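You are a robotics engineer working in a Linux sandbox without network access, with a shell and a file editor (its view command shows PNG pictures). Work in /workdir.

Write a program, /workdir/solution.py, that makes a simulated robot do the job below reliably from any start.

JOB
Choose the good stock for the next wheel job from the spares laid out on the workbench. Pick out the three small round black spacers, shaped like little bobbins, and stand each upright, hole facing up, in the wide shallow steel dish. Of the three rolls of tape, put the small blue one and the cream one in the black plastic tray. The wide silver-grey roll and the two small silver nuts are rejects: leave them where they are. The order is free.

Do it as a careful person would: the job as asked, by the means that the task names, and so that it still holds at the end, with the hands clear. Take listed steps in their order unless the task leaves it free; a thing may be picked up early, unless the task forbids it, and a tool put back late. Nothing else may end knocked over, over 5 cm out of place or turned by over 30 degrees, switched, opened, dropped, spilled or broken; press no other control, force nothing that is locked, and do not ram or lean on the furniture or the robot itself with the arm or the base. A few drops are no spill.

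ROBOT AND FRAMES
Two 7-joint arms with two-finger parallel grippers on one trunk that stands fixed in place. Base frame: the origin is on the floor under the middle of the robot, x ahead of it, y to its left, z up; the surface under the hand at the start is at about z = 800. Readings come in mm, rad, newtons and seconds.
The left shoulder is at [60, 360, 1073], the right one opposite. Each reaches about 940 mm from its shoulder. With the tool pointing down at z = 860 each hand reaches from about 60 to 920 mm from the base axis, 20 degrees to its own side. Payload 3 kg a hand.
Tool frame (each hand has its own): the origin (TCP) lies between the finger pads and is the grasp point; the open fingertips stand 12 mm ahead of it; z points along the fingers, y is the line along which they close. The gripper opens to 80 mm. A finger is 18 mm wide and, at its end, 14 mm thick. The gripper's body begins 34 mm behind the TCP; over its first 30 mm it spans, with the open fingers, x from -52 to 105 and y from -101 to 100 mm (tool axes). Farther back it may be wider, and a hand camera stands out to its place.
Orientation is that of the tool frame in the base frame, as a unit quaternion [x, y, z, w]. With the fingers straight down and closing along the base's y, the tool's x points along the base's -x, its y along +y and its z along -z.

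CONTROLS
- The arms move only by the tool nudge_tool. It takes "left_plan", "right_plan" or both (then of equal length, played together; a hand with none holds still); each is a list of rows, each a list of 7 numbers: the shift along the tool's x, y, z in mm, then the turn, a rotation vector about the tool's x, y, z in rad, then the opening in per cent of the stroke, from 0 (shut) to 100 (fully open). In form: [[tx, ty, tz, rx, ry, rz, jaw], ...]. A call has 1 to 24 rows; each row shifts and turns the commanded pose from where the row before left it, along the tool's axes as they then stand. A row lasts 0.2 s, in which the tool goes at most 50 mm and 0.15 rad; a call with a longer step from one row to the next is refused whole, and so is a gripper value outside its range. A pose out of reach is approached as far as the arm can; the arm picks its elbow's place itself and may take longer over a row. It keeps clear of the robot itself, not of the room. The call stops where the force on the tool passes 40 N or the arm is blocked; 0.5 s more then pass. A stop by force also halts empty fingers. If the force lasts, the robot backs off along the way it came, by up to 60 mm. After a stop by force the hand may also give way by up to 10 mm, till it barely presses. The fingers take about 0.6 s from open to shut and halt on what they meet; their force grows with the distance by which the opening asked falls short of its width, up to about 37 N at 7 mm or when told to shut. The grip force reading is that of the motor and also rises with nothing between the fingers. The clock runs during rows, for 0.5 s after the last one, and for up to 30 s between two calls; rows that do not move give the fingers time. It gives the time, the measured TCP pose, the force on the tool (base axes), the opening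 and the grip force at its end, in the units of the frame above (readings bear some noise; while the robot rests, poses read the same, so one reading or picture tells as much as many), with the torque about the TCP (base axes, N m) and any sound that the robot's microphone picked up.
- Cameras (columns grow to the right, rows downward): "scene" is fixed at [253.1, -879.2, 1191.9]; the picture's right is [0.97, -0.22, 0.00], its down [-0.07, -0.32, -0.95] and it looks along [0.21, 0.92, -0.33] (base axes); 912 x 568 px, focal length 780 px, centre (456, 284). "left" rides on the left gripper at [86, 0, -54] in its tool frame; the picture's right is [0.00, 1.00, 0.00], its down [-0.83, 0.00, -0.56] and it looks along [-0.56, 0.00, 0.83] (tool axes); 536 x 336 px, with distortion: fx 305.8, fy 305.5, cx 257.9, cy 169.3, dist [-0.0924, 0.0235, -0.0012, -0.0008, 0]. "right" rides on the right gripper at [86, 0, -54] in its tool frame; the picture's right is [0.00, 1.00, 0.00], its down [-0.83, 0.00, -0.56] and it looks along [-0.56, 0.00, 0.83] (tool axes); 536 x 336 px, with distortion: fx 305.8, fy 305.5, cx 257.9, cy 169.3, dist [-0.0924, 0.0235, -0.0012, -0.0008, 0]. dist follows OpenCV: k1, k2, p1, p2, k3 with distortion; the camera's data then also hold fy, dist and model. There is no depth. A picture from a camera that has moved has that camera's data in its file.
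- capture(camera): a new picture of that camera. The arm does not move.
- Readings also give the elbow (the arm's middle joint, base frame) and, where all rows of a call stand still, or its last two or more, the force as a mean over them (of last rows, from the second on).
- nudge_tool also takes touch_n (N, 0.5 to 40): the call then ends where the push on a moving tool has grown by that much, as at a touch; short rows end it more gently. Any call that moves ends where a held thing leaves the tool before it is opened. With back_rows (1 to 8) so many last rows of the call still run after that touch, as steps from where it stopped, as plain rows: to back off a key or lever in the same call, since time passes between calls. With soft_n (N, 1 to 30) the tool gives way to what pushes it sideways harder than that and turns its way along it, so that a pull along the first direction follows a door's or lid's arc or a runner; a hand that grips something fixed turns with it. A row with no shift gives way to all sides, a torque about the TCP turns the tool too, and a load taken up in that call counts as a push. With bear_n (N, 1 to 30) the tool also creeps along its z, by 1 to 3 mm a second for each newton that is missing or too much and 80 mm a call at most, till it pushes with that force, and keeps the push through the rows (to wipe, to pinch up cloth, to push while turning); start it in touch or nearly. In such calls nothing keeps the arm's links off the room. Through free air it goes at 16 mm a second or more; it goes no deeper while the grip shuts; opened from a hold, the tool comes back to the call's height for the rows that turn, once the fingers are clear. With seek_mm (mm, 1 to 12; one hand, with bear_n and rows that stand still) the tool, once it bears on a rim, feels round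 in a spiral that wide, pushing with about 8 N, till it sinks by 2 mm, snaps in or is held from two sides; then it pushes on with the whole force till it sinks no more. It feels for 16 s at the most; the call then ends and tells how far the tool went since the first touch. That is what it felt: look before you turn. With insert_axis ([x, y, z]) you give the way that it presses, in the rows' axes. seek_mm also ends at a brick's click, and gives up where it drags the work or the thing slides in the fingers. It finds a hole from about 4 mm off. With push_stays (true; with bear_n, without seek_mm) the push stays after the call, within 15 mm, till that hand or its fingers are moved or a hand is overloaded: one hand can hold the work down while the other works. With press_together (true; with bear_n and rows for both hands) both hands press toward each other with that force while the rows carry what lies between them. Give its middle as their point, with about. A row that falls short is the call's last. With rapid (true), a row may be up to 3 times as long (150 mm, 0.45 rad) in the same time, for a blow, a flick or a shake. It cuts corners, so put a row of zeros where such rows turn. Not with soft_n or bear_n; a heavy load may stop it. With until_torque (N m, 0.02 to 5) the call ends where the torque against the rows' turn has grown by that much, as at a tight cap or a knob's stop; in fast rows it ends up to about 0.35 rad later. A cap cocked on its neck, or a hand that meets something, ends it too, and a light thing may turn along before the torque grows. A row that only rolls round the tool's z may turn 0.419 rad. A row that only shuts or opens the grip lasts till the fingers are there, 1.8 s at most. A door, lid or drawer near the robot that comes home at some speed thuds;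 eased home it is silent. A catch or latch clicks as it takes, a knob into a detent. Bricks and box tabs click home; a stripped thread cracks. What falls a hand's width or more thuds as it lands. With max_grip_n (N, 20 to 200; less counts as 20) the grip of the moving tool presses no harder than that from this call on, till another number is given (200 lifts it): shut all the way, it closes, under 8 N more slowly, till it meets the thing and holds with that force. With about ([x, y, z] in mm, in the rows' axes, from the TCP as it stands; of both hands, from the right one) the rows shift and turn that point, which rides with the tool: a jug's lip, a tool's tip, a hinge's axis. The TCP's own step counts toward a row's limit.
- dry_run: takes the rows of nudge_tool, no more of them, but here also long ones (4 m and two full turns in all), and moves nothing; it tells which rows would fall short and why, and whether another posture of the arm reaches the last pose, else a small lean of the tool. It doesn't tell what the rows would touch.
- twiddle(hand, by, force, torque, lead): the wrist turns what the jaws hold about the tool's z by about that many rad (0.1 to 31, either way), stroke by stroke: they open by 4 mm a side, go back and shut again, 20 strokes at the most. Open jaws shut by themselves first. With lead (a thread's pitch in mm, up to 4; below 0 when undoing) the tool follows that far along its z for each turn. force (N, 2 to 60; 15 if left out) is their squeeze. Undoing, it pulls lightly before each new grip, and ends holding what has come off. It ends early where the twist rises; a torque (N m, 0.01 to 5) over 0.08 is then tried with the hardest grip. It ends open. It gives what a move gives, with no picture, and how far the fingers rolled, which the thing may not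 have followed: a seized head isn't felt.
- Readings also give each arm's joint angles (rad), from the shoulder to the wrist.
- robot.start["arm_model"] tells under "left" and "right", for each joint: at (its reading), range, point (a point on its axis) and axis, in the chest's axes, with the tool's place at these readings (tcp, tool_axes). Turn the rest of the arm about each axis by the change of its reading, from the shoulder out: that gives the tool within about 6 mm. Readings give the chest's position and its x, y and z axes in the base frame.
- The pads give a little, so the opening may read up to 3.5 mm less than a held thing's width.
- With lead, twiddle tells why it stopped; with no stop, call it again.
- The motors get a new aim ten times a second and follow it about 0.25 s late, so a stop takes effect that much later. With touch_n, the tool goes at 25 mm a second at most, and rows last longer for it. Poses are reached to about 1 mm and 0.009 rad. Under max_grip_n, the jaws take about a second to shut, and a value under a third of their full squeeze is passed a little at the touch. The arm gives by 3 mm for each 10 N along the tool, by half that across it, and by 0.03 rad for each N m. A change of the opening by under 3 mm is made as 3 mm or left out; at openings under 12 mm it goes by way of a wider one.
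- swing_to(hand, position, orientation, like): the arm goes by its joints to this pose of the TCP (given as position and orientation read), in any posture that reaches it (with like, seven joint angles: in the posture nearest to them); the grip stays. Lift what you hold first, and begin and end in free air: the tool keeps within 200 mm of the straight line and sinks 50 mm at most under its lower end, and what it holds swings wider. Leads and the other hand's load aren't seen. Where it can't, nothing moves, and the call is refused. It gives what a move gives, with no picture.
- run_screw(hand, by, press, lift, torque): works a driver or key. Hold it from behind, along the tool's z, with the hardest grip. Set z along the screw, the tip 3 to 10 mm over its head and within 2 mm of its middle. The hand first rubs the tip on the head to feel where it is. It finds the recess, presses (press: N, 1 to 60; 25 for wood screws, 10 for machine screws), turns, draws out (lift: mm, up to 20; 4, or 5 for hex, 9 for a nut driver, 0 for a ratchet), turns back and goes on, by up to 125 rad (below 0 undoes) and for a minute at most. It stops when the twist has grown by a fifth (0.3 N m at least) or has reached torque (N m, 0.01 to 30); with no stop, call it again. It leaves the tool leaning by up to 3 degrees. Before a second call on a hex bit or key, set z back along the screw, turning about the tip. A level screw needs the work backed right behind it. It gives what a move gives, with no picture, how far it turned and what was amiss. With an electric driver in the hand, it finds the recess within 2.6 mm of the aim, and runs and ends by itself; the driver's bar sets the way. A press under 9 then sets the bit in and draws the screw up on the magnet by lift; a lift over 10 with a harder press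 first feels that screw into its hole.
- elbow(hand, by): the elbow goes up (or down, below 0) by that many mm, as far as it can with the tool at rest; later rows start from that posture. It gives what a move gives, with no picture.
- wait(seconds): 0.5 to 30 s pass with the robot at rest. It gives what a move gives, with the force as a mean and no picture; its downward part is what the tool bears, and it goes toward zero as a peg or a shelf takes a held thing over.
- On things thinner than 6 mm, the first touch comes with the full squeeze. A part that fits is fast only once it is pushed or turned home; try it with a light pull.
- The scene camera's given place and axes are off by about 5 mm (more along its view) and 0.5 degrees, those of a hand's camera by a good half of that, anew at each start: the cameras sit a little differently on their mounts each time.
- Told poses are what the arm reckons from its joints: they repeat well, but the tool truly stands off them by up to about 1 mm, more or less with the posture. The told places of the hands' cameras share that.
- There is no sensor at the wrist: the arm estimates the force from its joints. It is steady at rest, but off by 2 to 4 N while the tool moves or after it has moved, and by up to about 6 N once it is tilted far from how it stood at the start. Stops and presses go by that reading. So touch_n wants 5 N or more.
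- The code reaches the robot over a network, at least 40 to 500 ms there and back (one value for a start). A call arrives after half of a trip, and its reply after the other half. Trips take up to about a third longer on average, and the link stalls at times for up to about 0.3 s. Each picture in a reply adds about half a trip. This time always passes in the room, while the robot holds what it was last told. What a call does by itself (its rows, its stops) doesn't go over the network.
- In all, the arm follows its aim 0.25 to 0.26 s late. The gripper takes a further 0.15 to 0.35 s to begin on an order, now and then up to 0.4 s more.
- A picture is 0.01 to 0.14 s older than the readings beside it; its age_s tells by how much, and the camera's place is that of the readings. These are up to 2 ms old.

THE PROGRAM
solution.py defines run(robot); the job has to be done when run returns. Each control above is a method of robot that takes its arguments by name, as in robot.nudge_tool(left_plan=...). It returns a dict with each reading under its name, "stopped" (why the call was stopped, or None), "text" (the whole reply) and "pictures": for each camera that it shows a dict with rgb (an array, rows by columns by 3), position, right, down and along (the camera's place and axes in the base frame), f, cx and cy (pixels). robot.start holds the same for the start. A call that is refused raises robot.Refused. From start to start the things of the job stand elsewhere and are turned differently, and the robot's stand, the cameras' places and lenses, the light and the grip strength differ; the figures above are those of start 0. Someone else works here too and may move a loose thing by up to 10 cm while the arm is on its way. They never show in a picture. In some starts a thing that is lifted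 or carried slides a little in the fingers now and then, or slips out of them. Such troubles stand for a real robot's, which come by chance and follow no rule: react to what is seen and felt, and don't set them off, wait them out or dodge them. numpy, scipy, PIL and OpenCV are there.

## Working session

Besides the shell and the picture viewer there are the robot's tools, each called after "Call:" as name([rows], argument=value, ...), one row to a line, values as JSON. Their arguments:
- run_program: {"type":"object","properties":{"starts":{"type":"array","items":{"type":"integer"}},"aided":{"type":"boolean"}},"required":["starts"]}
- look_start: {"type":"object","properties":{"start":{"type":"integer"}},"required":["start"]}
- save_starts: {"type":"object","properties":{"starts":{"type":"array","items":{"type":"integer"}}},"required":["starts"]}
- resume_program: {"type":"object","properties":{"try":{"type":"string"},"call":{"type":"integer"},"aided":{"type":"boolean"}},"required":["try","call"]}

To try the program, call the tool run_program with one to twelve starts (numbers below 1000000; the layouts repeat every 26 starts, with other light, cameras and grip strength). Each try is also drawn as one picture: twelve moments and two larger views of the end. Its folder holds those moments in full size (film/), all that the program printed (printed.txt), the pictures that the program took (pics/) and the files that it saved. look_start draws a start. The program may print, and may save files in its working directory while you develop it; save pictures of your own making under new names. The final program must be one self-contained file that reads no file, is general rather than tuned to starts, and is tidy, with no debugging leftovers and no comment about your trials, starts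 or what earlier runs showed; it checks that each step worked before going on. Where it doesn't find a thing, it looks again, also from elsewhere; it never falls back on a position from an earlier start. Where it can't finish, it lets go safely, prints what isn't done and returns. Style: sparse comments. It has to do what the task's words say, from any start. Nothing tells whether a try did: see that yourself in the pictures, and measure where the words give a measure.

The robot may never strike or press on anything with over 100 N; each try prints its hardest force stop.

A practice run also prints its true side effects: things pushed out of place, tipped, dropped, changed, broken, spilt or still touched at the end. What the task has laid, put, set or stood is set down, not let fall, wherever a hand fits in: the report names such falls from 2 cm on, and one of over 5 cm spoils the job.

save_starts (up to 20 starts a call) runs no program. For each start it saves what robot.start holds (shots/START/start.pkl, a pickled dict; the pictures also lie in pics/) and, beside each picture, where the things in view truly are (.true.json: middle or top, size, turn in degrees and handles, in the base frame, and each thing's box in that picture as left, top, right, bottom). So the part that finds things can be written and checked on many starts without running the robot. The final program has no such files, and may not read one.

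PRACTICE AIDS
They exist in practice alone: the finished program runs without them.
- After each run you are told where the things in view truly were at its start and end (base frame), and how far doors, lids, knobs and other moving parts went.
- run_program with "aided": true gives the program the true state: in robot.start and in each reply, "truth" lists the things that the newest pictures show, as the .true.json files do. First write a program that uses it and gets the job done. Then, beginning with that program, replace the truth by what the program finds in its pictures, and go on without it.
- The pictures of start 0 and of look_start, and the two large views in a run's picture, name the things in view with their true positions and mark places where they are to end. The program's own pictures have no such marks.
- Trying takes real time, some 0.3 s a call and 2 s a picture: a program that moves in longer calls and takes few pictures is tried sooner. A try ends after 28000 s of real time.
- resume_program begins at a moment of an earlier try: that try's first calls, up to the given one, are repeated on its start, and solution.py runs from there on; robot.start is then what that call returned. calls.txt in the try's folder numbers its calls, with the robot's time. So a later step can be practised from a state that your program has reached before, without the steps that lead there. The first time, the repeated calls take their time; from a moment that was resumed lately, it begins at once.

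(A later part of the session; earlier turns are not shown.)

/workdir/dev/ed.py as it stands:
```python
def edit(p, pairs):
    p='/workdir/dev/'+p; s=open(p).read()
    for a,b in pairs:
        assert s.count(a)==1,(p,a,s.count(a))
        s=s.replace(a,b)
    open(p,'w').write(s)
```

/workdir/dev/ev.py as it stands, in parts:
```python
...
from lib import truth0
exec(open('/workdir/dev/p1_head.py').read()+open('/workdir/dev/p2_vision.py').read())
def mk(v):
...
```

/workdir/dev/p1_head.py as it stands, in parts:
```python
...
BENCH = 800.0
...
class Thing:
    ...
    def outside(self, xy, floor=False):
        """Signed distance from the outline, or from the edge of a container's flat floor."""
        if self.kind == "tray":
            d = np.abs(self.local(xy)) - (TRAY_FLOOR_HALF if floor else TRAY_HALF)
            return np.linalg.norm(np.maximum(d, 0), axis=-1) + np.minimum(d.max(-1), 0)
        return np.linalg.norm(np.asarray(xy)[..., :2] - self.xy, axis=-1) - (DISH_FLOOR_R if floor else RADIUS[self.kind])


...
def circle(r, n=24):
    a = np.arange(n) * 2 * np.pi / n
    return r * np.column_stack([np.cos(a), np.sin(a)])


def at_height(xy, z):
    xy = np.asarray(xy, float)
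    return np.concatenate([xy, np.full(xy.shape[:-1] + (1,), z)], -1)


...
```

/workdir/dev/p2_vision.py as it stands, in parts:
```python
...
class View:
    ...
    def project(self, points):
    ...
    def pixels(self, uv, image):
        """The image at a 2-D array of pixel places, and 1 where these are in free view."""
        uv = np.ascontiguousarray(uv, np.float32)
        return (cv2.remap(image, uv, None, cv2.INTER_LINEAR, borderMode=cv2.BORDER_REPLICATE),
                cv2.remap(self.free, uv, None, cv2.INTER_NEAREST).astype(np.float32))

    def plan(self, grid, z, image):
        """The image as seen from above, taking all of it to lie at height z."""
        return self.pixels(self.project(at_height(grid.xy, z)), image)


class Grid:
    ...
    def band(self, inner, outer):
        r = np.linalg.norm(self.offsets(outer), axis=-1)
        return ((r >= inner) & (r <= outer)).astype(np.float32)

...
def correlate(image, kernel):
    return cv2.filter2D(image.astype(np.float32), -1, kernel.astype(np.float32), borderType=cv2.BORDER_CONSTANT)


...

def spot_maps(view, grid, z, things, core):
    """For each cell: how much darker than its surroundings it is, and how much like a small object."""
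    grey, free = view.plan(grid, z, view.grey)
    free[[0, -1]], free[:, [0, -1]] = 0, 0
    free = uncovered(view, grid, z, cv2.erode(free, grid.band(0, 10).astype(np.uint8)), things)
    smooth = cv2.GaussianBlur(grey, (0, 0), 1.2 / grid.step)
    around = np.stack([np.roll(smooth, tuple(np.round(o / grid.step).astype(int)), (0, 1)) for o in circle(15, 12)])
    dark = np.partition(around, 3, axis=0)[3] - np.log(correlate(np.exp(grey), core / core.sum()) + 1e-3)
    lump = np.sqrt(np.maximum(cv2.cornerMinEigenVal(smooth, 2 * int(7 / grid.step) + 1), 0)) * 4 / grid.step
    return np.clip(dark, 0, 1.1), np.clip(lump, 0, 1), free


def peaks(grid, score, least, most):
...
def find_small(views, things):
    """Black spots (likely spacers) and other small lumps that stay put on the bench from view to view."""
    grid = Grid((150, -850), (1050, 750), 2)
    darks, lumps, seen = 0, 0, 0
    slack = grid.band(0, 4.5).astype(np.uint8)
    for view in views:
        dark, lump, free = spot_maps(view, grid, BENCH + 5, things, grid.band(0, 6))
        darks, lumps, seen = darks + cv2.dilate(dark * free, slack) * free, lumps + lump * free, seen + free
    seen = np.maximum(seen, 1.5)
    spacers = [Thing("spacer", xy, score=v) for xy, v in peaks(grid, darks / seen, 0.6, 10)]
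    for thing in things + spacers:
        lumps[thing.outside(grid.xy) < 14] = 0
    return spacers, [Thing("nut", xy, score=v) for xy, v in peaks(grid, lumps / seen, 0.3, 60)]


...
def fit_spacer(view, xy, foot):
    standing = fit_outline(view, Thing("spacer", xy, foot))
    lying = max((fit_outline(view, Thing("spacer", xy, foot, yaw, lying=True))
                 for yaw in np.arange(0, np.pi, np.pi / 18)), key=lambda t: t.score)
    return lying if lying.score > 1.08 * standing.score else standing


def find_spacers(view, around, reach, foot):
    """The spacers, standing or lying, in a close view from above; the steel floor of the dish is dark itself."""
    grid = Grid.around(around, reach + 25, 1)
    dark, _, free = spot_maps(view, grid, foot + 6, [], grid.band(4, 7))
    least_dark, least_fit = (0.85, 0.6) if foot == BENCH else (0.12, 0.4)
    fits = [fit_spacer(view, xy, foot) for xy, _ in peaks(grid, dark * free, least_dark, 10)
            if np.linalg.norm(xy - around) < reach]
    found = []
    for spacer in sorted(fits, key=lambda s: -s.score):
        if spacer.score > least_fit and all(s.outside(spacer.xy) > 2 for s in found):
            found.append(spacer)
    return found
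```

```bash
cd /workdir; cat dev/p5_job.py; cat dev/p9_dev.py; cat dev/ld.py dev/evs.py dev/ed.py dev/lg.sh dev/build.sh
```

```text
# ---------------------------------------------------------------- the job

NAMES = dict(spacer="spacer", blue="blue tape", cream="cream tape")
HOLDERS = dict(spacer="dish", blue="tray", cream="tray")
WANTED = dict(spacer=3, blue=1, cream=1)
TRIES_EACH = 8
SURELY_BLACK = 0.95
# Survey stations: x, tilt in degrees, y of the left hand, y of the right hand.
STATIONS = [(430, 25, 400, -100), (430, 25, 100, -400), (640, 8, 100, -400), (640, 8, 400, -100)]
STATION_SHIFTS = [(0, 0), (-70, 110), (-40, -110)]


def count_near(spots, xy, reach=20):
    return sum(np.linalg.norm(spot - xy) < reach for spot in spots)


class Job:
    def __init__(self, robot):
        self.arms = Arms(robot)
        self.things, self.landmarks, self.bumps = [], [], []
        self.setbacks, self.not_spacers = [], []
        self.tries = dict.fromkeys(WANTED, 0)
        self.held = None

    def all(self, kind):
        return [t for t in self.things if t.kind == kind]

    def one(self, kind):
        return next(iter(self.all(kind)), None)

    def others(self, *things):
        return [t for t in self.things + self.bumps if t not in things]

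    def placed(self, kind):
        return [t for t in self.all(kind) if t.foot > BENCH and not t.lying
                and (kind != "spacer" or self.one("dish").outside(t.xy, floor=True) < -18)]

    def undone(self):
        return [kind for kind, count in WANTED.items() if len(self.placed(kind)) < count]

    def survey(self, shift):
        arms, views = self.arms, []
        for hand in SHOULDER:
            if arms.pose(hand)[2] < BENCH + 200:
                arms.park(hand)
        arms.jaw = dict(left=0.0, right=0.0)
        for x, tilt, *ys in STATIONS:
            arms.move({hand: np.r_[x + shift[0], y + shift[1], BENCH + 360, np.pi, np.radians(tilt)]
                       for hand, y in zip(("left", "right"), ys)})
            views += [arms.look("left"), arms.look("right")]
        large = find_large(views)
        clutter = find_clutter(views, large)
        spots, lumps = find_small(views, large)
        spots = [s for s in spots if count_near([p[:2] for p in SHOULDER.values()], s.xy, 900)]
        self.landmarks += [t.xy for t in large] + [s.xy for s in spots if s.score > SURELY_BLACK]
        self.things = large + clutter + lumps
        self.things += [s if self.may_be_spacer(s) else replace(s, kind="nut") for s in spots]
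        dish = self.one("dish")
        if dish:
            hand = min(SHOULDER, key=lambda h: np.linalg.norm(dish.xy - SHOULDER[h][:2]))
            self.take_over(hand)
            self.inspect_dish(hand)

    def may_be_spacer(self, spot):
        if spot.score > SURELY_BLACK:
            return count_near(self.not_spacers, spot.xy) < 2
        return (not count_near(self.not_spacers, spot.xy) and not count_near([c.xy for c in self.all("clutter")], spot.xy, 120)
                and len(self.landmarks) > 2 and depth_within(self.landmarks, spot.xy) > -100)

    def take_over(self, hand):
        self.arms.park("left" if hand == "right" else "right")
        self.arms.rise(hand)

    def view_of(self, hand, thing, yaw):
        self.arms.go(hand, look_pose(hand, thing.xy, TRAVEL if thing.kind == "spacer" else BENCH + 125, yaw))
        return self.arms.look(hand)

    def inspect_dish(self, hand):
        dish = self.one("dish")
        view = self.view_of(hand, dish, self.arms.pose(hand)[3])
        dish.xy = (find_round([view], Grid.around(dish.xy, 130, 1), "dish") or dish).xy
        self.things = [t for t in self.things if t.kind != "spacer" or t.foot == BENCH]
        self.things += find_spacers(view, dish.xy, DISH_FLOOR_R, DISH_FLOOR)

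    def ways(self, thing):
        """Sites and grips in order of preference; a spot on the bench lets the other hand or another grip go on."""
        others = self.others(thing)
        bench = bench_site(thing, others, self.landmarks)
        if thing.lying:
            yield bench, righting_grips()
        elif thing.kind == "spacer":
            yield dish_site(self.one("dish"), others), grips("spacer")
        else:
            later = "cream" if thing.kind == "blue" and "cream" in self.undone() else None
            yield tray_site(thing.kind, self.one("tray"), others, later), grips(thing.kind)
        yield bench, grips(thing.kind)

    def choose(self, thing):
        for site, choices in self.ways(thing):
            for plan in plan_transfers(thing, site, self.others(thing), choices)[:6]:
                self.take_over(plan.grip.hand)
                stops = [raised(plan.pick, TRAVEL), plan.pick, raised(plan.pick, TRAVEL), raised(plan.place, TRAVEL), plan.place]
                if self.arms.reachable(plan.grip.hand, stops):
                    return plan
        raise Trouble(f"no way to take the {NAMES[thing.kind]}")

    def find_again(self, hand, thing, yaw):
        """The thing as seen from just above where it is thought to be."""
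        view = self.view_of(hand, thing, yaw)
        if thing.kind == "spacer":
            seen = min(find_spacers(view, thing.xy, 20, thing.foot), key=lambda s: thing.outside(s.xy), default=None)
            if not seen:
                self.not_spacers.append(thing.xy)
        else:
            seen = find_round([view], Grid.around(thing.xy, 100, 1), thing.kind, thing.foot)
        if not seen or np.linalg.norm(seen.xy - thing.xy) > 20:
            raise Trouble(f"no {NAMES[thing.kind]} where one was expected")
        return seen

    def aim(self, thing):
        """A plan that still fits after a close look at the thing."""
        for _ in range(3):
            plan = self.choose(thing)
            self.arms.jaw[plan.grip.hand] = OPEN_TO_PICK[thing.kind]
            seen = self.find_again(plan.grip.hand, thing, plan.pick[3])
            shift = seen.xy - thing.xy
            same = seen.lying == thing.lying and abs(np.sin(seen.yaw - thing.yaw)) < 0.4
            thing.xy, thing.yaw, thing.lying = seen.xy, seen.yaw, seen.lying
            if same and np.linalg.norm(shift) < 8:
                plan.pick[:2] += shift
                return plan
        raise Trouble(f"the {NAMES[thing.kind]} is not seen steadily")

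    def pick(self, thing, plan):
        arms, hand = self.arms, plan.grip.hand
        arms.go(hand, raised(plan.pick, TRAVEL - 15))
        if arms.lower(hand, raised(plan.pick, plan.pick[2] + 8), 10, 8) or \
                (arms.lower(hand, plan.pick, 3, 8) and arms.pose(hand)[2] > plan.pick[2] + 1.5):
            p, axes = arms.placement(hand)
            self.bumps = [Thing("nut", (p + axes @ [0, s * (arms.jaw[hand] / 2 + 7), 12])[:2], p[2] - 18) for s in (-1, 1)]
            raise Trouble(f"the hand met something on its way down to the {NAMES[thing.kind]}")
        arms.set_jaw(hand, 0)
        least, most = (7, 20) if thing.lying and not plan.grip.rights else HELD_OPENINGS[thing.kind]
        if not least < arms.opening(hand) < most:
            arms.set_jaw(hand, OPEN_TO_PICK[thing.kind])
            raise Trouble(f"the fingers missed the {NAMES[thing.kind]}")
        self.held = thing, plan.grip

    def holding(self):
        return self.held and self.arms.opening(self.held[1].hand) > 5

    def check_grip(self):
        if not self.holding():
            raise Trouble(f"the {NAMES[self.held[0].kind]} slipped out")

    def load(self):
        """The held thing where it hangs now."""
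        thing, grip = self.held
        pose = self.arms.pose(grip.hand)
        return replace(thing, xy=pose[:2] + replace(grip, tilt=pose[4]).aside(pose[3]), foot=pose[2] - grip.height)

    def carry(self, place, holder=None):
        (thing, grip), arms = self.held, self.arms
        start, goal = raised(arms.pose(grip.hand), CARRY + grip.height), raised(place, CARRY + grip.height)
        arms.go(grip.hand, start, pace=0.7)
        self.check_grip()
        arms.go(grip.hand, goal, pace=0.7, bend=detour(grip, start, goal, self.others(thing, holder), self.landmarks))
        self.check_grip()

    def check_dish(self):
        dish = self.one("dish")
        view = self.arms.look(self.held[1].hand, self.load())
        seen = find_round([view], Grid.around(dish.xy, 190, 1.5), "dish")
        if seen and np.linalg.norm(seen.xy - dish.xy) > 12:
            raise Trouble("the dish is no longer where it was")

    def set_down(self, place, foot):
        (thing, grip), arms = self.held, self.arms
        touched = arms.lower(grip.hand, raised(place, place[2] + 7), 10, 6) or \
            arms.lower(grip.hand, raised(place, place[2] - 7), 1.2, 5)
        self.check_grip()
        if not touched or arms.pose(grip.hand)[2] - place[2] > (8 if thing.kind == "spacer" else 15):
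            self.bumps = [Thing("nut", self.load().xy, foot)] if touched else []
            raise Trouble(f"the {NAMES[thing.kind]} did not meet the surface where it should")
        if thing.lying:
            thing.lying, thing.yaw = False, 0.0
        thing.xy, thing.foot = self.load().xy, foot
        self.release()

    def release(self):
        (thing, grip), self.held = self.held, None
        self.arms.set_jaw(grip.hand, OPEN_TO_LEAVE[thing.kind])
        self.arms.rise(grip.hand)

    def transfer(self, thing):
        self.tries[thing.kind] += 1
        self.setbacks.append(thing.xy)
        before = len(self.placed(thing.kind))
        plan = self.aim(thing)
        hand, holder = plan.grip.hand, plan.site.holder
        self.pick(thing, plan)
        self.carry(plan.place, holder)
        if holder and holder.kind == "dish":
            self.check_dish()
        self.set_down(plan.place, plan.site.foot)
        self.setbacks.pop()
        if holder and holder.kind == "dish":
            self.inspect_dish(hand)
            if len(self.placed("spacer")) <= before:
                raise Trouble("the spacer is not seen standing in the dish")
        elif holder:
            thing.xy = self.find_again(hand, thing, plan.place[3]).xy
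        self.bumps = []

    def put_aside(self):
        """Sets what is held on a free spot of the bench, or else on whatever is below it."""
        thing, grip = self.held
        others = self.others(thing)
        site = bench_site(self.load(), others, self.landmarks)
        poses, cost = grip.options(site, OPEN_TO_LEAVE[thing.kind], others, TWISTS[grip.hand])
        cost = cost + 1.5 * np.abs(poses[..., 3] - self.arms.pose(grip.hand)[3])
        try:
            if np.isfinite(cost).any():
                place = poses[np.unravel_index(cost.argmin(), cost.shape)]
                self.carry(place)
                self.set_down(place, BENCH)
        finally:
            if self.holding():
                self.arms.lower(grip.hand, raised(self.arms.pose(grip.hand), BENCH + 8), 5, 6)
                self.release()

    def recover(self):
        """Frees the hands and lifts them clear."""
        try:
            if self.holding():
                self.put_aside()
        except Trouble as trouble:
            print(f"While letting go: {trouble}")
        self.held = None
        for hand in SHOULDER:
            self.arms.rise(hand)

    def next_thing(self):
        """Doubtful spots come last, and things that gave trouble after those that did not."""
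        due = [thing for kind in self.undone() if self.one(HOLDERS[kind]) and self.tries[kind] < TRIES_EACH * WANTED[kind]
               for thing in self.all(kind) if thing not in self.placed(kind)]
        return min(due, default=None, key=lambda t: (t.kind == "spacer" and t.foot == BENCH and t.score < SURELY_BLACK,
                                                     count_near(self.setbacks, t.xy)))

    def work(self):
        fruitless = 0
        for _ in range(30):
            try:
                self.recover()
                self.survey(STATION_SHIFTS[fruitless % len(STATION_SHIFTS)])
                fruitless += not self.next_thing()
                if not self.undone() or fruitless > len(STATION_SHIFTS):
                    return
                while self.next_thing():
                    self.transfer(self.next_thing())
            except Trouble as trouble:
                print(f"Looking again: {trouble}")

    def finish(self):
        for step in (self.recover, lambda: self.arms.park("left"), lambda: self.arms.park("right")):
            try:
                step()
            except Trouble as trouble:
                print(f"While clearing the hands: {trouble}")
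        for kind in self.undone():
            print(f"Not done: {WANTED[kind] - len(self.placed(kind))} {NAMES[kind]} not in place in the {HOLDERS[kind]}")
        if not self.undone():
            print("Done.")


def run(robot):
    job = Job(robot)
    job.work()
    job.finish()


# ---- development logging
import pickle as _pk, builtins as _bi, traceback as _tb
_run, _log, _views, _out = run, open("log.txt", "w"), [], []
def _L(*a):
    _bi.print(*a, file=_log, flush=True)
def print(*a):
    _L("PRINT", *a)
    _out.append(str(a[0]).replace("Looking again: ", "")[:70])
class _R:
    def __init__(s, r): s.r, s.start, s.Refused, s.n, s.truth, s.pos = r, r.start, r.Refused, 0, r.start.get("truth"), {}
    def __getattr__(s, k):
        def f(**kw):
            s.n += 1
            o = getattr(s.r, k)(**kw)
            if o.get("truth"): s.truth = o["truth"]
            if k == "nudge_tool":
                hs = [h for h in ("left", "right") if h + "_plan" in kw]
                _L(f"  #{s.n} t{o['clock']}", *[f"{h[0]} n{len(kw[h+'_plan'])} {o[h+'_position']} w{o[h+'_opening']} F{o[h+'_force']}" for h in hs], kw.get("touch_n", ""), o["stopped"] or "",
                   *[l for l in o["text"].split("\n") if not l.startswith(("left_", "right_", "chest", "clock", "stopped")) and "allow a turn" not in l])
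            elif k == "dry_run": _L(f"  #{s.n} dry", o["text"])
            elif k == "capture" and o.get("truth"):
                for t in o["truth"]:
                    if "centre" in t:
                        key = (t["name"], tuple(t["centre"]), t.get("tilt"))
                        if key not in s.pos: s.pos[key] = 1; _L("   TRUE", *key)
            return o
        return f
def _wrap(cls, name, after):
    old = getattr(cls, name)
    def f(self, *a, **k):
        r = old(self, *a, **k); after(self, r, *a, **k); return r
    setattr(cls, name, f)
def _T(t): return f"{t.kind}({t.xy[0]:.1f},{t.xy[1]:.1f},{t.foot:.0f}{',LYING' if t.lying else ''}{f',y{np.degrees(t.yaw):.0f}' if t.kind=='tray' or t.lying else ''}|{t.score:.2f})"
Thing.__repr__ = _T
def _look(self, v, hand, load=None):
    import inspect
    _views.append(dict(v.cam, cam=hand, n=self.robot.n, tag=inspect.stack()[2].function.replace("view_of", inspect.stack()[3].function), truth=self.robot.truth, free=np.packbits(v.free), pose=self.pose(hand), opening=self.opening(hand)))
_wrap(Arms, "look", _look)
_wrap(Job, "survey", lambda s, r, *a: _L("SURVEY", [t for t in s.things if t.kind not in ("nut", "clutter")], len(s.all("nut")), len(s.all("clutter"))))
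_wrap(Job, "choose", lambda s, r, t: _L("PLAN", t, r.grip.hand, f"tilt{np.degrees(r.grip.tilt):.0f} side{r.grip.side} rise{r.grip.rise} rights{r.grip.rights} c{r.cost:.1f}", r.pick, r.place, r.site.holder))
_wrap(Job, "find_again", lambda s, r, h, t, y: _L("LOOK", t, "->", r))
_wrap(Job, "inspect_dish", lambda s, r, *a: _L("DISH", s.one("dish"), [t for t in s.all("spacer") if t.foot > BENCH]))
np.set_printoptions(precision=2, suppress=True)
def run(robot):
    try: _run(_R(robot))
    except Exception:
        _L(_tb.format_exc()); raise
    finally:
        _pk.dump(_views, open("views.pkl", "wb")); _bi.print(" / ".join(_out))
import sys,time,pickle,numpy as np
exec(''.join(open(f'/workdir/dev/{p}.py').read() for p in 'p1_head p2_vision p3_plan p4_arms p5_job'.split()))
np.set_printoptions(precision=2,suppress=True,linewidth=200)
def _T(t): return f"{t.kind}({t.xy[0]:.1f},{t.xy[1]:.1f},{t.foot:.0f}{',LYING' if t.lying else ''}{f',y{np.degrees(t.yaw):.0f}' if t.kind=='tray' or t.lying else ''}|{t.score:.2f})"
Thing.__repr__=_T
def load(run): return pickle.load(open(f'/workdir/runs/{run}/views.pkl','rb'))
def mk(v):
    w=View(v); w.free=np.unpackbits(v['free'])[:w.grey.size].reshape(w.grey.shape); return w
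def true(v,name): return [t for t in (v['truth'] or []) if name in t['name']]
def mk4(v):
    p,q,w=v['hands'][v['cam']]; R=Rotation.from_quat(q).as_matrix()
    return View(v,[np.array(p)+h@R.T for h in finger_hulls(w)])
def survey4(s): return [mk4(v) for v in pickle.load(open(f'/workdir/data/004_start{s}.pkl','rb'))[:8]]
exec(open('/workdir/dev/ld.py').read())
bad=0;n=0;sc=[]
for run in sys.argv[1:]:
  for i,v in enumerate(load(run)):
    if not v['truth'] or v['tag'] not in ('inspect_dish','find_again','close_look'): continue
    w=mk(v); S=true(v,'hub spacer')
    if v['tag']=='inspect_dish':
        c=np.array(true(v,'parts dish')[0]['centre'][:2]); jobs=[(c,60,814,[t for t in S if t['centre'][2]>815])]
    else:
        jobs=[(np.array(t['centre'][:2])+3,20,800,[t] if 'hub' in t['name'] else []) for t in S+true(v,'mm nut') if t['centre'][2]<809 and np.linalg.norm((t['centre']-w.origin)[:2])<55 and 25<w.project(np.array(t['centre']))[1]<215]
    for c,r,foot,T in jobs:
        F=find_spacers(w,c,r,foot); n+=1; sc+=[(foot,f.score) for f in F]
        if len(F)!=len(T) or any(not any(np.linalg.norm(f.xy-t['centre'][:2])<7 and f.lying==(45<t['tilt']<135) for f in F) for t in T):
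            bad+=1; print(run,i,F,[(t['centre'],t['tilt']) for t in T])
print(bad,'bad of',n,[min(s for f,s in sc if f==k) for k in (800,814)])
def edit(p, pairs):
    p='/workdir/dev/'+p; s=open(p).read()
    for a,b in pairs:
        assert s.count(a)==1,(p,a,s.count(a))
        s=s.replace(a,b)
    open(p,'w').write(s)
#!/bin/bash
# brief log: plans, looks, truths, prints, stops and jaw moves
grep -vE " l n.* r n|dry every" runs/$1/log.txt | grep -E "^(PLAN|LOOK|DISH|PRINT|SURVEY|Trace|   TRUE)|stopped|dry| n1 |thud|sound" | sed -E 's/stopped in row ([0-9]+) \([a-z]+ hand\): the force on the tool changed.*/TOUCH/; s/; the commanded pose.*//; s/F\[[^]]*\]//; s/spare eight mm //; s/^SURVEY.*tray\([^)]*\),? ?/SURVEY /' | cut -c1-${2:-200}
#!/bin/bash
cd /workdir/dev; cat p1_head.py p2_vision.py p3_plan.py p4_arms.py p5_job.py > ../solution.py
[ "$1" = final ] || cat p9_dev.py >> ../solution.py
cd ..; python3 -c "import ast;ast.parse(open('solution.py').read())" && wc -l solution.py
```

```bash
cd /workdir; cat > /tmp/e1.py <<'EOF'
exec(open('/workdir/dev/ed.py').read())
s=open('/workdir/dev/p2_vision.py').read()
old=s[s.index('def find_spacers('):]
new='''def darkness(view, spacer):
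    """How much darker than its surroundings the spacer's body looks."""
    points = at_height(np.stack([spacer.xy + circle(r) for r in (15, 4 if spacer.lying else 6.5)]), spacer.top - 3)
    around, body = np.median(view.pixels(view.project(points), view.grey)[0], axis=1)
    return around - body


def find_spacers(view, around, reach, foot):
    """The spacers, standing or lying, in a close view from above; the steel floor of the dish is dark itself."""
    grid = Grid.around(around, reach + 25, 1)
    grey, free = view.plan(grid, foot + 7, view.grey)
    grey = cv2.GaussianBlur(grey, (0, 0), 0.8)
    outline = 0
    for way in circle(1, 16):
        outer, rim, inner = (ndimage.shift(grey, -r * way, order=1, mode="nearest") for r in (10, 6.7, 4.5))
        outline = outline + np.tanh((outer - np.minimum(rim, inner)) / 0.6) / 16
    fits = [fit_spacer(view, xy, foot) for xy, _ in peaks(grid, outline * free, 0.2, 10) if np.linalg.norm(xy - around) < reach]
    found = []
    for spacer in sorted(fits, key=lambda s: -s.score):
        likely = spacer.score > 0.62 and darkness(view, spacer) > 1.02 if foot == BENCH else spacer.score > 0.42
        if likely and all(s.outside(spacer.xy) > 2 for s in found):
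            found.append(spacer)
    return found
'''
edit('p2_vision.py',[(old,new),
 ('def spot_maps(view, grid, z, things, core):','def spot_maps(view, grid, z, things):'),
 ('    dark = np.partition(around, 3, axis=0)[3] - np.log(correlate(np.exp(grey), core / core.sum()) + 1e-3)\n','    core = grid.band(0, 6)\n    dark = np.partition(around, 3, axis=0)[3] - np.log(correlate(np.exp(grey), core / core.sum()) + 1e-3)\n'),
 ('spot_maps(view, grid, BENCH + 5, things, grid.band(0, 6))','spot_maps(view, grid, BENCH + 5, things)')])
EOF
python3 /tmp/e1.py; ls runs; time python3 dev/evs.py 006_start0 007_start{0,1,2,3}; cat dev/nutsp.py
```

```text
002_start1
003_start0
004_start0
004_start1
004_start10
004_start11
004_start2
004_start3
004_start4
004_start5
004_start6
004_start7
004_start8
004_start9
005_start0
006_start0
006_start1
007_start0
007_start1
007_start2
007_start3
008_start1
0 bad of 62 [0.7475695610046387, 0.6205878257751465]
exec(open('/workdir/dev/ld.py').read())
from PIL import Image
ims=[];rows=[]
for run in sys.argv[1:]:
  for i,v in enumerate(load(run)):
    if v['tag']=='survey': continue
    w=mk(v)
    for t in true(v,'hub spacer')+true(v,'mm nut'):
        c=np.array(t['centre']); uv=w.project(c)
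        if c[2]>809 or not(30<uv[0]<500 and 30<uv[1]<300) or not w.free[int(uv[1])+20,int(uv[0])] : continue
        ang=np.degrees(np.arctan2(np.linalg.norm((c-w.origin)[:2]),w.origin[2]-c[2]))
        if ang>(25 if 'hub' in t['name'] else 40): continue
        f=fit_spacer(w,c[:2],800); 
        pts=lambda rs,z: w.pixels(w.project(at_height(np.stack([f.xy+circle(r,24) for r in rs]),z)),w.grey)[0].ravel()
        out=np.median(pts([14,17],800)); ring=pts([5.5,6.5,7],808); al=pts([1,3,5,6.5],806)
        rows.append((t['name'][:3],run,i,round(ang),round(f.score,2),*np.round([out-np.median(ring),out-np.log(np.exp(ring).mean()),out-np.median(al),out-np.percentile(ring,80),np.exp(out)],2)))
        x,y=uv.astype(int); ims.append((t['name'][:3],cv2.resize(v['rgb'][y-30:y+30,x-30:x+30],None,fx=2,fy=2)))
for k in ('hub','spa'):
    R=[r for r in rows if r[0]==k]; A=np.array([r[4:] for r in R],float); print(k,len(R),'min',A.min(0),'max',A.max(0))
    for r in sorted(R,key=lambda r:r[5]*(1 if k=='hub' else -1))[:5]: print('   ',*r)
ims=[c for t,c in sorted(ims,key=lambda a:a[0])]
while len(ims)%13: ims.append(ims[0]*0)
Image.fromarray(np.vstack([np.hstack(ims[i:i+13]) for i in range(0,len(ims),13)])).save('/tmp/plot.png')
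real	0m18.418s
user	0m17.972s
sys	0m0.399s
```

```bash
cd /workdir; bash dev/lg.sh 007_start1 260 | grep -v TRUE | head -150
```

```text
DISH dish(935.8,-332.3,800|0.61) []
SURVEY spacer(628.0,46.8,800|1.10), spacer(422.4,112.4,800|1.10), spacer(585.0,92.7,800|1.10), spacer(457.2,19.4,800|0.64)] 9 4
PLAN spacer(628.0,46.8,800|1.10) right tilt20 side0 rise0 rightsFalse c2.6 [628.01  46.83 816.15   6.9    0.35] [ 899.78 -332.3   830.15    6.32    0.35] dish(935.8,-332.3,800|0.61)
LOOK spacer(628.0,46.8,800|1.10) -> spacer(626.1,42.2,800|0.78)
  #23 t51.4 r n1 [626.2, 42.1, 816.1] w14.7   
  #25 t55.0 r n17 [666.0, -12.1, 868.8] w0.0   stopped in row 5 (right hand): the held thing left the tool
PRINT Looking again: stopped in row 5 (right hand): the held thing left the tool
DISH dish(936.0,-332.5,800|0.58) []
SURVEY spacer(423.7,113.0,800|1.10), spacer(585.3,92.9,800|1.10), spacer(643.9,25.3,800|1.09), spacer(457.3,19.2,800|0.74), spacer(430.7,126.7,800|0.64)] 6 8
PLAN spacer(423.7,113.0,800|1.10) right tilt20 side0 rise0 rightsFalse c3.5 [423.69 113.02 816.15   4.23   0.35] [ 899.97 -332.45  830.15    6.32    0.35] dish(936.0,-332.5,800|0.58)
LOOK spacer(423.7,113.0,800|1.10) -> spacer(422.2,112.0,800|0.87)
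  #53 t125.9 r n1 [422.0, 111.4, 815.5] w14.1   
  #56 t136.1 r n19 [847.9, -267.8, 867.4] w0.0   stopped in row 13 (right hand): the held thing left the tool
PRINT Looking again: stopped in row 13 (right hand): the held thing left the tool
DISH dish(935.9,-332.5,800|0.57) []
SURVEY spacer(586.2,93.2,800|1.10), spacer(643.9,26.4,800|1.10), spacer(837.3,-238.0,800|1.10), spacer(457.3,19.5,800|0.74), spacer(592.7,106.7,800|0.63), spacer(455.6,35.0,800|0.60)] 10 11
PLAN spacer(586.2,93.2,800|1.10) right tilt20 side0 rise0 rightsFalse c3.8 [586.21  93.22 816.15   4.2    0.35] [ 899.88 -332.46  830.15    6.32    0.35] dish(935.9,-332.5,800|0.57)
LOOK spacer(586.2,93.2,800|1.10) -> spacer(583.6,92.4,800|0.87)
  #83 t203.3 r n1 [583.2, 92.7, 816.6] w14.7   
  #85 t209.1 r n19 [679.1, -143.3, 869.6] w0.0   stopped in row 16 (right hand): the held thing left the tool
PRINT Looking again: stopped in row 16 (right hand): the held thing left the tool
DISH dish(935.8,-332.4,800|0.58) []
SURVEY spacer(643.9,26.2,800|1.10), spacer(837.0,-237.8,800|1.10), spacer(671.7,-120.8,800|1.10), spacer(457.2,19.4,800|0.79)] 8 13
PLAN spacer(643.9,26.2,800|1.10) right tilt20 side0 rise0 rightsFalse c2.6 [643.93  26.19 816.15   6.87   0.35] [ 899.77 -332.38  830.15    6.32    0.35] dish(935.8,-332.4,800|0.58)
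LOOK spacer(643.9,26.2,800|1.10) -> spacer(641.6,21.2,800|0.79)
  #112 t273.8 r n1 [642.1, 20.8, 816.4] w14.7   
  #118 t290.4 r n12 [899.7, -333.3, 830.4] w14.7  5 TOUCH
  #119 t292.3 r n7 [900.4, -331.6, 830.5] w14.7  5 TOUCH
  #120 t293.8 r n1 [899.5, -332.3, 830.4] w22.7   
DISH dish(935.0,-333.4,800|0.58) [spacer(900.4,-333.4,814|0.86)]
  #124 dry right hand would fall short: row 2, 3 (row 2: joint 3, 7 at its end (1 is at the shoulder); short by 74.0 mm and 0.017 rad; another posture of the arm reaches the last pose)
  #125 dry right hand would fall short: row 1, 2, 3, 4, 5 (row 1: joint 3, 7 at its end (1 is at the shoulder); short by 20.0 mm and 0.087 rad; another posture of the arm reaches the last pose)
  #126 dry right hand would fall short: row 2, 3 (row 2: joint 3, 7 at its end (1 is at the shoulder); short by 73.0 mm and 0.017 rad; another posture of the arm reaches the last pose)
PLAN spacer(837.0,-237.8,800|1.10) right tilt35 side0 rise0 rightsFalse c8.2 [ 836.99 -237.77  816.79    6.26    0.61] [ 922.99 -317.44  830.79    6.16    0.61] dish(935.0,-333.4,800|0.58)
LOOK spacer(837.0,-237.8,800|1.10) -> spacer(832.9,-241.3,800,LYING,y160|0.81)
PLAN spacer(832.9,-241.3,800,LYING,y160|1.10) right tilt-20 side0 rise0.0 rightsTrue c1.6 [ 830.2  -240.32  816.15    2.79   -0.35] [656.39  19.27 816.57   2.41   0.82] None
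LOOK spacer(832.9,-241.3,800,LYING,y160|1.10) -> spacer(836.1,-241.0,800,LYING,y160|0.83)
  #138 t326.9 r n1 [833.7, -240.5, 815.7] w14.1   
  #142 t340.3 r n13 [656.4, 18.7, 814.7] w14.1  5 TOUCH
  #143 t341.9 r n5 [656.5, 18.7, 814.7] w14.1  5 TOUCH
  #144 t343.4 r n1 [656.4, 18.7, 814.8] w23.0   
  #146 dry right hand would fall short: row 1, 2, 3, 4, 6, 7, 8 (row 1: the arm is stretched; short by 1.0 mm and 0.873 rad; another posture of the arm reaches the last pose)
  #147 dry right hand would fall short: row 1, 2, 3, 4, 7, 8 (row 1: the arm is stretched; short by 1.0 mm and 0.855 rad; another posture of the arm reaches the last pose)
  #148 dry right hand would fall short: row 1, 2, 3, 4, 6, 7, 8 (row 1: the arm is stretched; short by 1.0 mm and 0.873 rad; another posture of the arm reaches the last pose)
  #149 dry right hand would fall short: row 1, 2, 3, 4, 5, 6, 7, 8 (row 1: the arm is stretched; short by 2.0 mm and 0.785 rad; another posture of the arm reaches the last pose)
  #150 dry right hand would fall short: row 1, 2, 3, 4, 7, 8 (row 1: the arm is stretched; short by 1.0 mm and 0.855 rad; another posture of the arm reaches the last pose)
  #151 dry right hand would fall short: row 1, 2, 3, 4, 6, 7, 8 (row 1: the arm is stretched; short by 1.0 mm and 0.838 rad; another posture of the arm reaches the last pose)
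PLAN spacer(650.1,24.4,800|1.10) right tilt0 side0 rise0 rightsFalse c0.0 [650.11  24.43 813.8    3.72   0.  ] [650.    25.   813.8    3.72   0.  ] None
LOOK spacer(650.1,24.4,800|1.10) -> spacer(656.3,22.0,800|0.86)
  #158 t363.3 r n1 [656.0, 22.2, 814.2] w15.0   
  #162 t372.4 r n12 [650.0, 25.2, 813.8] w15.0  5 TOUCH
  #163 t374.0 r n6 [650.2, 25.3, 813.8] w15.0  5 TOUCH
  #164 t375.5 r n1 [650.2, 25.3, 813.8] w23.0   
  #166 dry right hand would fall short: row 3, 4, 5, 6 (row 3: joint 3, 7 at its end (1 is at the shoulder); short by 2.0 mm and 0.087 rad; another posture of the arm reaches the last pose)
  #167 dry right hand would fall short: row 3, 4, 5, 6, 7 (row 3: joint 3, 7 at its end (1 is at the shoulder); short by 2.0 mm and 0.157 rad; another posture of the arm reaches the last pose)
  #168 dry right hand would fall short: row 3, 4, 5, 6 (row 3: joint 3, 7 at its end (1 is at the shoulder); short by 2.0 mm and 0.087 rad; another posture of the arm reaches the last pose)
  #169 dry right hand would fall short: row 4 (row 4: joint 3, 7 at its end (1 is at the shoulder); short by 13.0 mm and 0.017 rad; another posture of the arm reaches the last pose)
  #170 dry right hand would fall short: row 3, 4, 5, 6, 7 (row 3: joint 3, 7 at its end (1 is at the shoulder); short by 2.0 mm and 0.157 rad; another posture of the arm reaches the last pose)
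  #171 dry right hand would fall short: row 3, 4, 5, 6 (row 3: joint 3, 7 at its end (1 is at the shoulder); short by 2.0 mm and 0.07 rad; another posture of the arm reaches the last pose)
PLAN spacer(650.2,25.3,800|1.10) right tilt0 side0 rise0 rightsFalse c0.0 [650.2   25.3  813.8    3.72   0.  ] [650.    25.   813.8    3.72   0.  ] None
LOOK spacer(650.2,25.3,800|1.10) -> spacer(649.5,26.1,800|0.85)
  #178 t392.2 r n1 [649.5, 26.5, 813.9] w14.7   
  #182 t401.2 r n12 [649.4, 25.0, 813.8] w14.7  5 TOUCH
  #183 t402.9 r n6 [649.5, 25.1, 813.8] w14.7  5 TOUCH
  #184 t404.3 r n1 [649.5, 25.1, 813.8] w22.7   
  #186 dry right hand would fall short: row 3, 4, 5, 6 (row 3: joint 3, 7 at its end (1 is at the shoulder); short by 1.0 mm and 0.07 rad; another posture of the arm reaches the last pose)
  #187 dry right hand would fall short: row 3, 4, 5, 6, 7 (row 3: joint 3, 7 at its end (1 is at the shoulder); short by 2.0 mm and 0.157 rad; another posture of the arm reaches the last pose)
  #188 dry right hand would fall short: row 3, 4, 5, 6 (row 3: joint 3, 7 at its end (1 is at the shoulder); short by 1.0 mm and 0.07 rad; another posture of the arm reaches the last pose)
PLAN spacer(649.5,25.1,800|1.10) right tilt35 side0 rise0 rightsFalse c8.2 [649.5   25.1  816.79   6.69   0.61] [ 922.99 -317.44  830.79    6.16    0.61] dish(935.0,-333.4,800|0.58)
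LOOK spacer(649.5,25.1,800|1.10) -> spacer(647.1,22.8,800|0.82)
  #196 t427.5 r n1 [647.6, 24.6, 820.9] w14.7   
PRINT Looking again: a move was refused: row 1 steps farther than a row can; nothing moved
  #203 t444.9 r n13 [650.7, 25.0, 820.8] w14.7  5 TOUCH
  #204 t446.7 r n10 [650.4, 24.9, 820.8] w14.7  5 TOUCH
  #205 t448.2 r n1 [650.5, 24.9, 820.8] w22.7   
DISH dish(935.7,-332.2,800|0.60) [spacer(899.9,-331.2,814|0.94)]
SURVEY spacer(653.0,28.0,800|1.10), spacer(672.0,-120.9,800|1.10), spacer(457.3,19.2,800|0.75), spacer(653.2,42.7,800|0.64), spacer(899.9,-331.2,814|0.94)] 7 10
  #226 dry right hand would fall short: row 3 (row 3: joint 3, 7 at its end (1 is at the shoulder); short by 38.0 mm and 0.017 rad; another posture of the arm reaches the last pose)
  #227 dry right hand would fall short: row 2, 3, 4, 5 (row 2: joint 3, 7 at its end (1 is at the shoulder); short by 9.0 mm and 0.052 rad; another posture of the arm reaches the last pose)
  #228 dry right hand would fall short: row 3 (row 3: joint 3, 7 at its end (1 is at the shoulder); short by 37.0 mm and 0.017 rad; another posture of the arm reaches the last pose)
PLAN spacer(672.0,-120.9,800|1.10) right tilt30 side0 rise0 rightsFalse c7.5 [ 672.01 -120.87  816.69    6.48    0.52] [ 923.71 -312.16  830.69    6.16    0.52] dish(935.7,-332.2,800|0.60)
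LOOK spacer(672.0,-120.9,800|1.10) -> spacer(668.7,-125.3,800|0.81)
  #235 t516.9 r n1 [668.7, -124.7, 825.9] w0.0   
  #236 t518.5 r n1 [668.7, -124.7, 825.9] w32.0   
PRINT Looking again: the fingers missed the spacer
DISH dish(935.7,-332.4,800|0.60) [spacer(900.0,-331.3,814|0.94)]
SURVEY spacer(672.2,-120.9,800|1.10), spacer(652.8,28.3,800|1.10), spacer(457.1,20.0,800|0.75), spacer(656.8,42.7,800|0.62), spacer(900.0,-331.3,814|0.94)] 9 7
PLAN blue(621.4,-294.2,800|0.86) left tilt30 side0 rise0 rightsFalse c3.5 [ 621.35 -294.2   821.01   -0.86    0.52] [904.53 239.36 825.01  -0.14   0.52] tray(861.6,305.4,800,y57|0.87)
LOOK blue(621.4,-294.2,800|0.86) -> blue(619.0,-297.9,800|0.95)
  #268 t607.5 l n1 [619.5, -298.0, 821.3] w61.1   
  #273 t623.7 l n12 [904.8, 239.6, 825.2] w61.1  5 TOUCH
  #274 t625.4 l n6 [905.1, 239.7, 825.2] w61.1  5 TOUCH
  #275 t626.9 l n1 [905.1, 239.7, 825.1] w72.0   
LOOK blue(905.1,239.7,804|0.86) -> blue(904.8,238.9,804|0.85)
PLAN cream(398.7,0.0,800|0.71) left tilt0 side1 rise0 rightsFalse c0.0 [364.52 -32.19 817.     2.33   0.  ] [822.93 262.52 821.     3.08   0.  ] tray(861.6,305.4,800,y57|0.87)
LOOK cream(398.7,0.0,800|0.71) -> cream(398.9,-0.8,800|0.69)
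  #286 t650.6 l n1 [364.3, -33.3, 817.2] w18.6   
  #291 t668.1 l n12 [823.5, 261.9, 821.2] w18.6  5 TOUCH
  #292 t669.8 l n7 [823.5, 262.1, 821.6] w18.6  5 TOUCH
  #293 t671.2 l n1 [823.0, 262.2, 820.7] w29.4   
LOOK cream(826.7,309.0,804|0.71) -> cream(826.6,310.2,804|0.74)
PLAN spacer(672.2,-120.9,800|1.10) right tilt25 side0 rise0 rightsFalse c5.4 [ 672.16 -120.86  816.48    6.66    0.44] [ 923.7  -312.42  830.48    6.34    0.44] dish(935.7,-332.4,800|0.60)
LOOK spacer(672.2,-120.9,800|1.10) -> spacer(668.9,-125.4,800|0.82)
  #306 t703.2 r n1 [669.0, -122.7, 841.6] w0.0   
  #307 t704.8 r n1 [669.0, -122.8, 841.6] w32.0   
PRINT Looking again: the fingers missed the spacer
DISH dish(935.8,-332.2,800|0.58) [spacer(900.0,-331.1,814|0.93)]
SURVEY spacer(671.4,-120.9,800|1.10), spacer(653.0,28.0,800|1.09), spacer(900.0,-331.1,814|0.93)] 9 4
PLAN spacer(653.0,28.0,800|1.09) right tilt25 side0 rise0 rightsFalse c5.4 [653.04  28.03 816.48   6.86   0.44] [ 923.82 -312.16  830.48    6.34    0.44] dish(935.8,-332.2,800|0.58)
LOOK spacer(653.0,28.0,800|1.09) -> spacer(650.4,23.5,800|0.81)
  #334 t771.9 r n1 [650.1, 23.9, 816.9] w14.1   
  #340 t787.6 r n12 [924.3, -312.0, 833.1] w13.8  5 TOUCH
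  #341 t789.4 r n9 [924.0, -312.5, 833.1] w13.8  5 TOUCH
  #342 t790.9 r n1 [924.1, -312.4, 833.1] w22.7   
DISH dish(934.8,-333.4,800|0.58) [spacer(900.4,-333.2,814|0.85), spacer(923.8,-313.5,814|0.78)]
PLAN spacer(671.4,-120.9,800|1.10) right tilt25 side0 rise0 rightsFalse c7.4 [ 671.44 -120.94  816.48    6.66    0.44] [ 926.84 -357.42  830.48    6.29    0.44] dish(934.8,-333.4,800|0.58)
LOOK spacer(671.4,-120.9,800|1.10) -> spacer(668.6,-125.5,800|0.75)
  #352 t808.4 r n1 [668.5, -125.1, 816.0] w14.7   
  #358 t823.5 r n12 [928.0, -357.5, 830.4] w14.7  5 TOUCH
  #359 t825.4 r n6 [927.4, -357.7, 830.3] w14.7  5 TOUCH
  #360 t827.2 r n1 [927.4, -357.7, 830.3] w22.7   
DISH dish(934.8,-333.4,800|0.58) [spacer(900.3,-333.3,814|0.86), spacer(923.7,-313.6,814|0.76), spacer(927.7,-357.8,814|0.71)]
DISH dish(935.7,-332.2,800|0.60) [spacer(899.8,-331.3,814|0.93), spacer(923.5,-311.6,814|0.92), spacer(927.4,-355.7,814|0.62)]
SURVEY spacer(899.8,-331.3,814|0.93), spacer(923.5,-311.6,814|0.92), spacer(927.4,-355.7,814|0.62)] 7 3
PRINT Done.
```

```bash
cd /workdir; cat dev/x_post.py; cat runs/008_start1/printed.txt | head -60; ls runs/008_start1; head -c 1500 runs/007_start1/calls.txt
```

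```text
def run(robot):
    a=Arms(robot); h='right'; out=open('log.txt','w')
    def show(t): print(t,np.round(a.pose(h),2),a.state[h+'_joint angles'],a.state[h+'_elbow'],file=out,flush=True)
    def go(p,n=1):
        s=a.pose(h); p=np.array(p,float)
        for k in range(1,n+1):
            try: a.go(h,s+(p-s)*k/n)
            except Trouble as e: print('  T',e,file=out)
            show(' ')
    np.set_printoptions(suppress=True)
    show('start'); a.park('left')
    go([430,-100,1160,np.pi,.436]); go([430,-400,1160,np.pi,.436]); go([640,-400,1160,np.pi,.14]); go([640,-100,1160,np.pi,.14])
    print('dish',file=out); go(look_pose(h,np.array([936,-332.]),925,np.pi),3)
    print('look',file=out); go(look_pose(h,np.array([644,26.]),890,6.87),5)
    print('pick',file=out); go([644,26,816+40,6.87,.35])
    print('carry',file=out); go([900,-332,870,6.32,.35],3)
    print('dish',file=out); go(look_pose(h,np.array([936,-332.]),925,6.32))
    print('look',file=out); go(look_pose(h,np.array([837,-238.]),890,6.26))
    print('near',file=out); go(look_pose(h,np.array([423,113.]),890,4.23),5)
    print('carry',file=out); go([900,-332,870,6.32,.35],5)
    print('park',file=out); go([900,-332,1000,6.32,.35]); go(np.r_[PARK[h],plain_yaw(h,PARK[h]),0],4)
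    print('near',file=out); go([450,-300,890,6.5,.35],4)
    print('far',file=out); go([900,-332,890,6.32,.35],4)
calls.txt
film
film.png
log.txt
pics
printed.txt
solution.py
1 3.0 s nudge_tool
2 3.4 s capture
3 4.0 s capture
4 7.6 s nudge_tool
5 8.0 s capture
6 8.6 s capture
7 11.6 s nudge_tool
8 12.0 s capture
9 12.6 s capture
10 16.1 s nudge_tool
11 16.6 s capture
12 17.2 s capture
13 28.5 s nudge_tool
14 32.5 s nudge_tool
15 36.4 s nudge_tool
16 36.8 s capture
17 38.2 s dry_run
18 43.0 s nudge_tool
19 43.4 s capture
20 45.4 s nudge_tool
21 48.3 s nudge_tool
22 49.9 s nudge_tool
23 51.4 s nudge_tool
24 53.3 s nudge_tool
25 55.0 s nudge_tool
26 56.6 s nudge_tool
27 58.7 s nudge_tool
28 63.3 s nudge_tool
29 67.8 s nudge_tool
30 72.4 s nudge_tool
31 76.5 s nudge_tool
32 76.9 s capture
33 77.5 s capture
34 81.0 s nudge_tool
35 81.5 s capture
36 82.1 s capture
37 85.1 s nudge_tool
38 85.5 s capture
39 86.1 s capture
40 89.6 s nudge_tool
41 90.1 s capture
42 90.7 s capture
43 102.0 s nudge_tool
44 105.9 s nudge_tool
45 109.9 s nudge_tool
46 110.3 s capture
47 111.8 s dry_run
48 117.4 s nudge_tool
49 117.8 s capture
50 119.8 s nudge_tool
51 122.8 s nudge_tool
52 124.3 s nudge_tool
53 125.9 s nudge_tool
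54 127.8 s nudge_tool
55 132.6 s nudge_tool
56 136.1 s nudge_tool
57 137.6 s nudge_tool
58 139.8 s nudge_tool
59 145.0 s nudge_tool
60 150.2 s nudge_tool
61 154.3 s nudge_tool
62 154.8 s capture
63 155.4 s capture
64 158.9 s nudge_tool
65 159.4 s capture
66 160.1 s capture
67 163.0 s nudge_tool
68 163.4 s capture
69 164.0 s capture
70 167.6 s nudge_tool
71 168.0 s capture
72 168.7 s capture
73 180.3 s nudge_tool
74 184.2 s nudge_tool
75 188.1 s nudge_to
```

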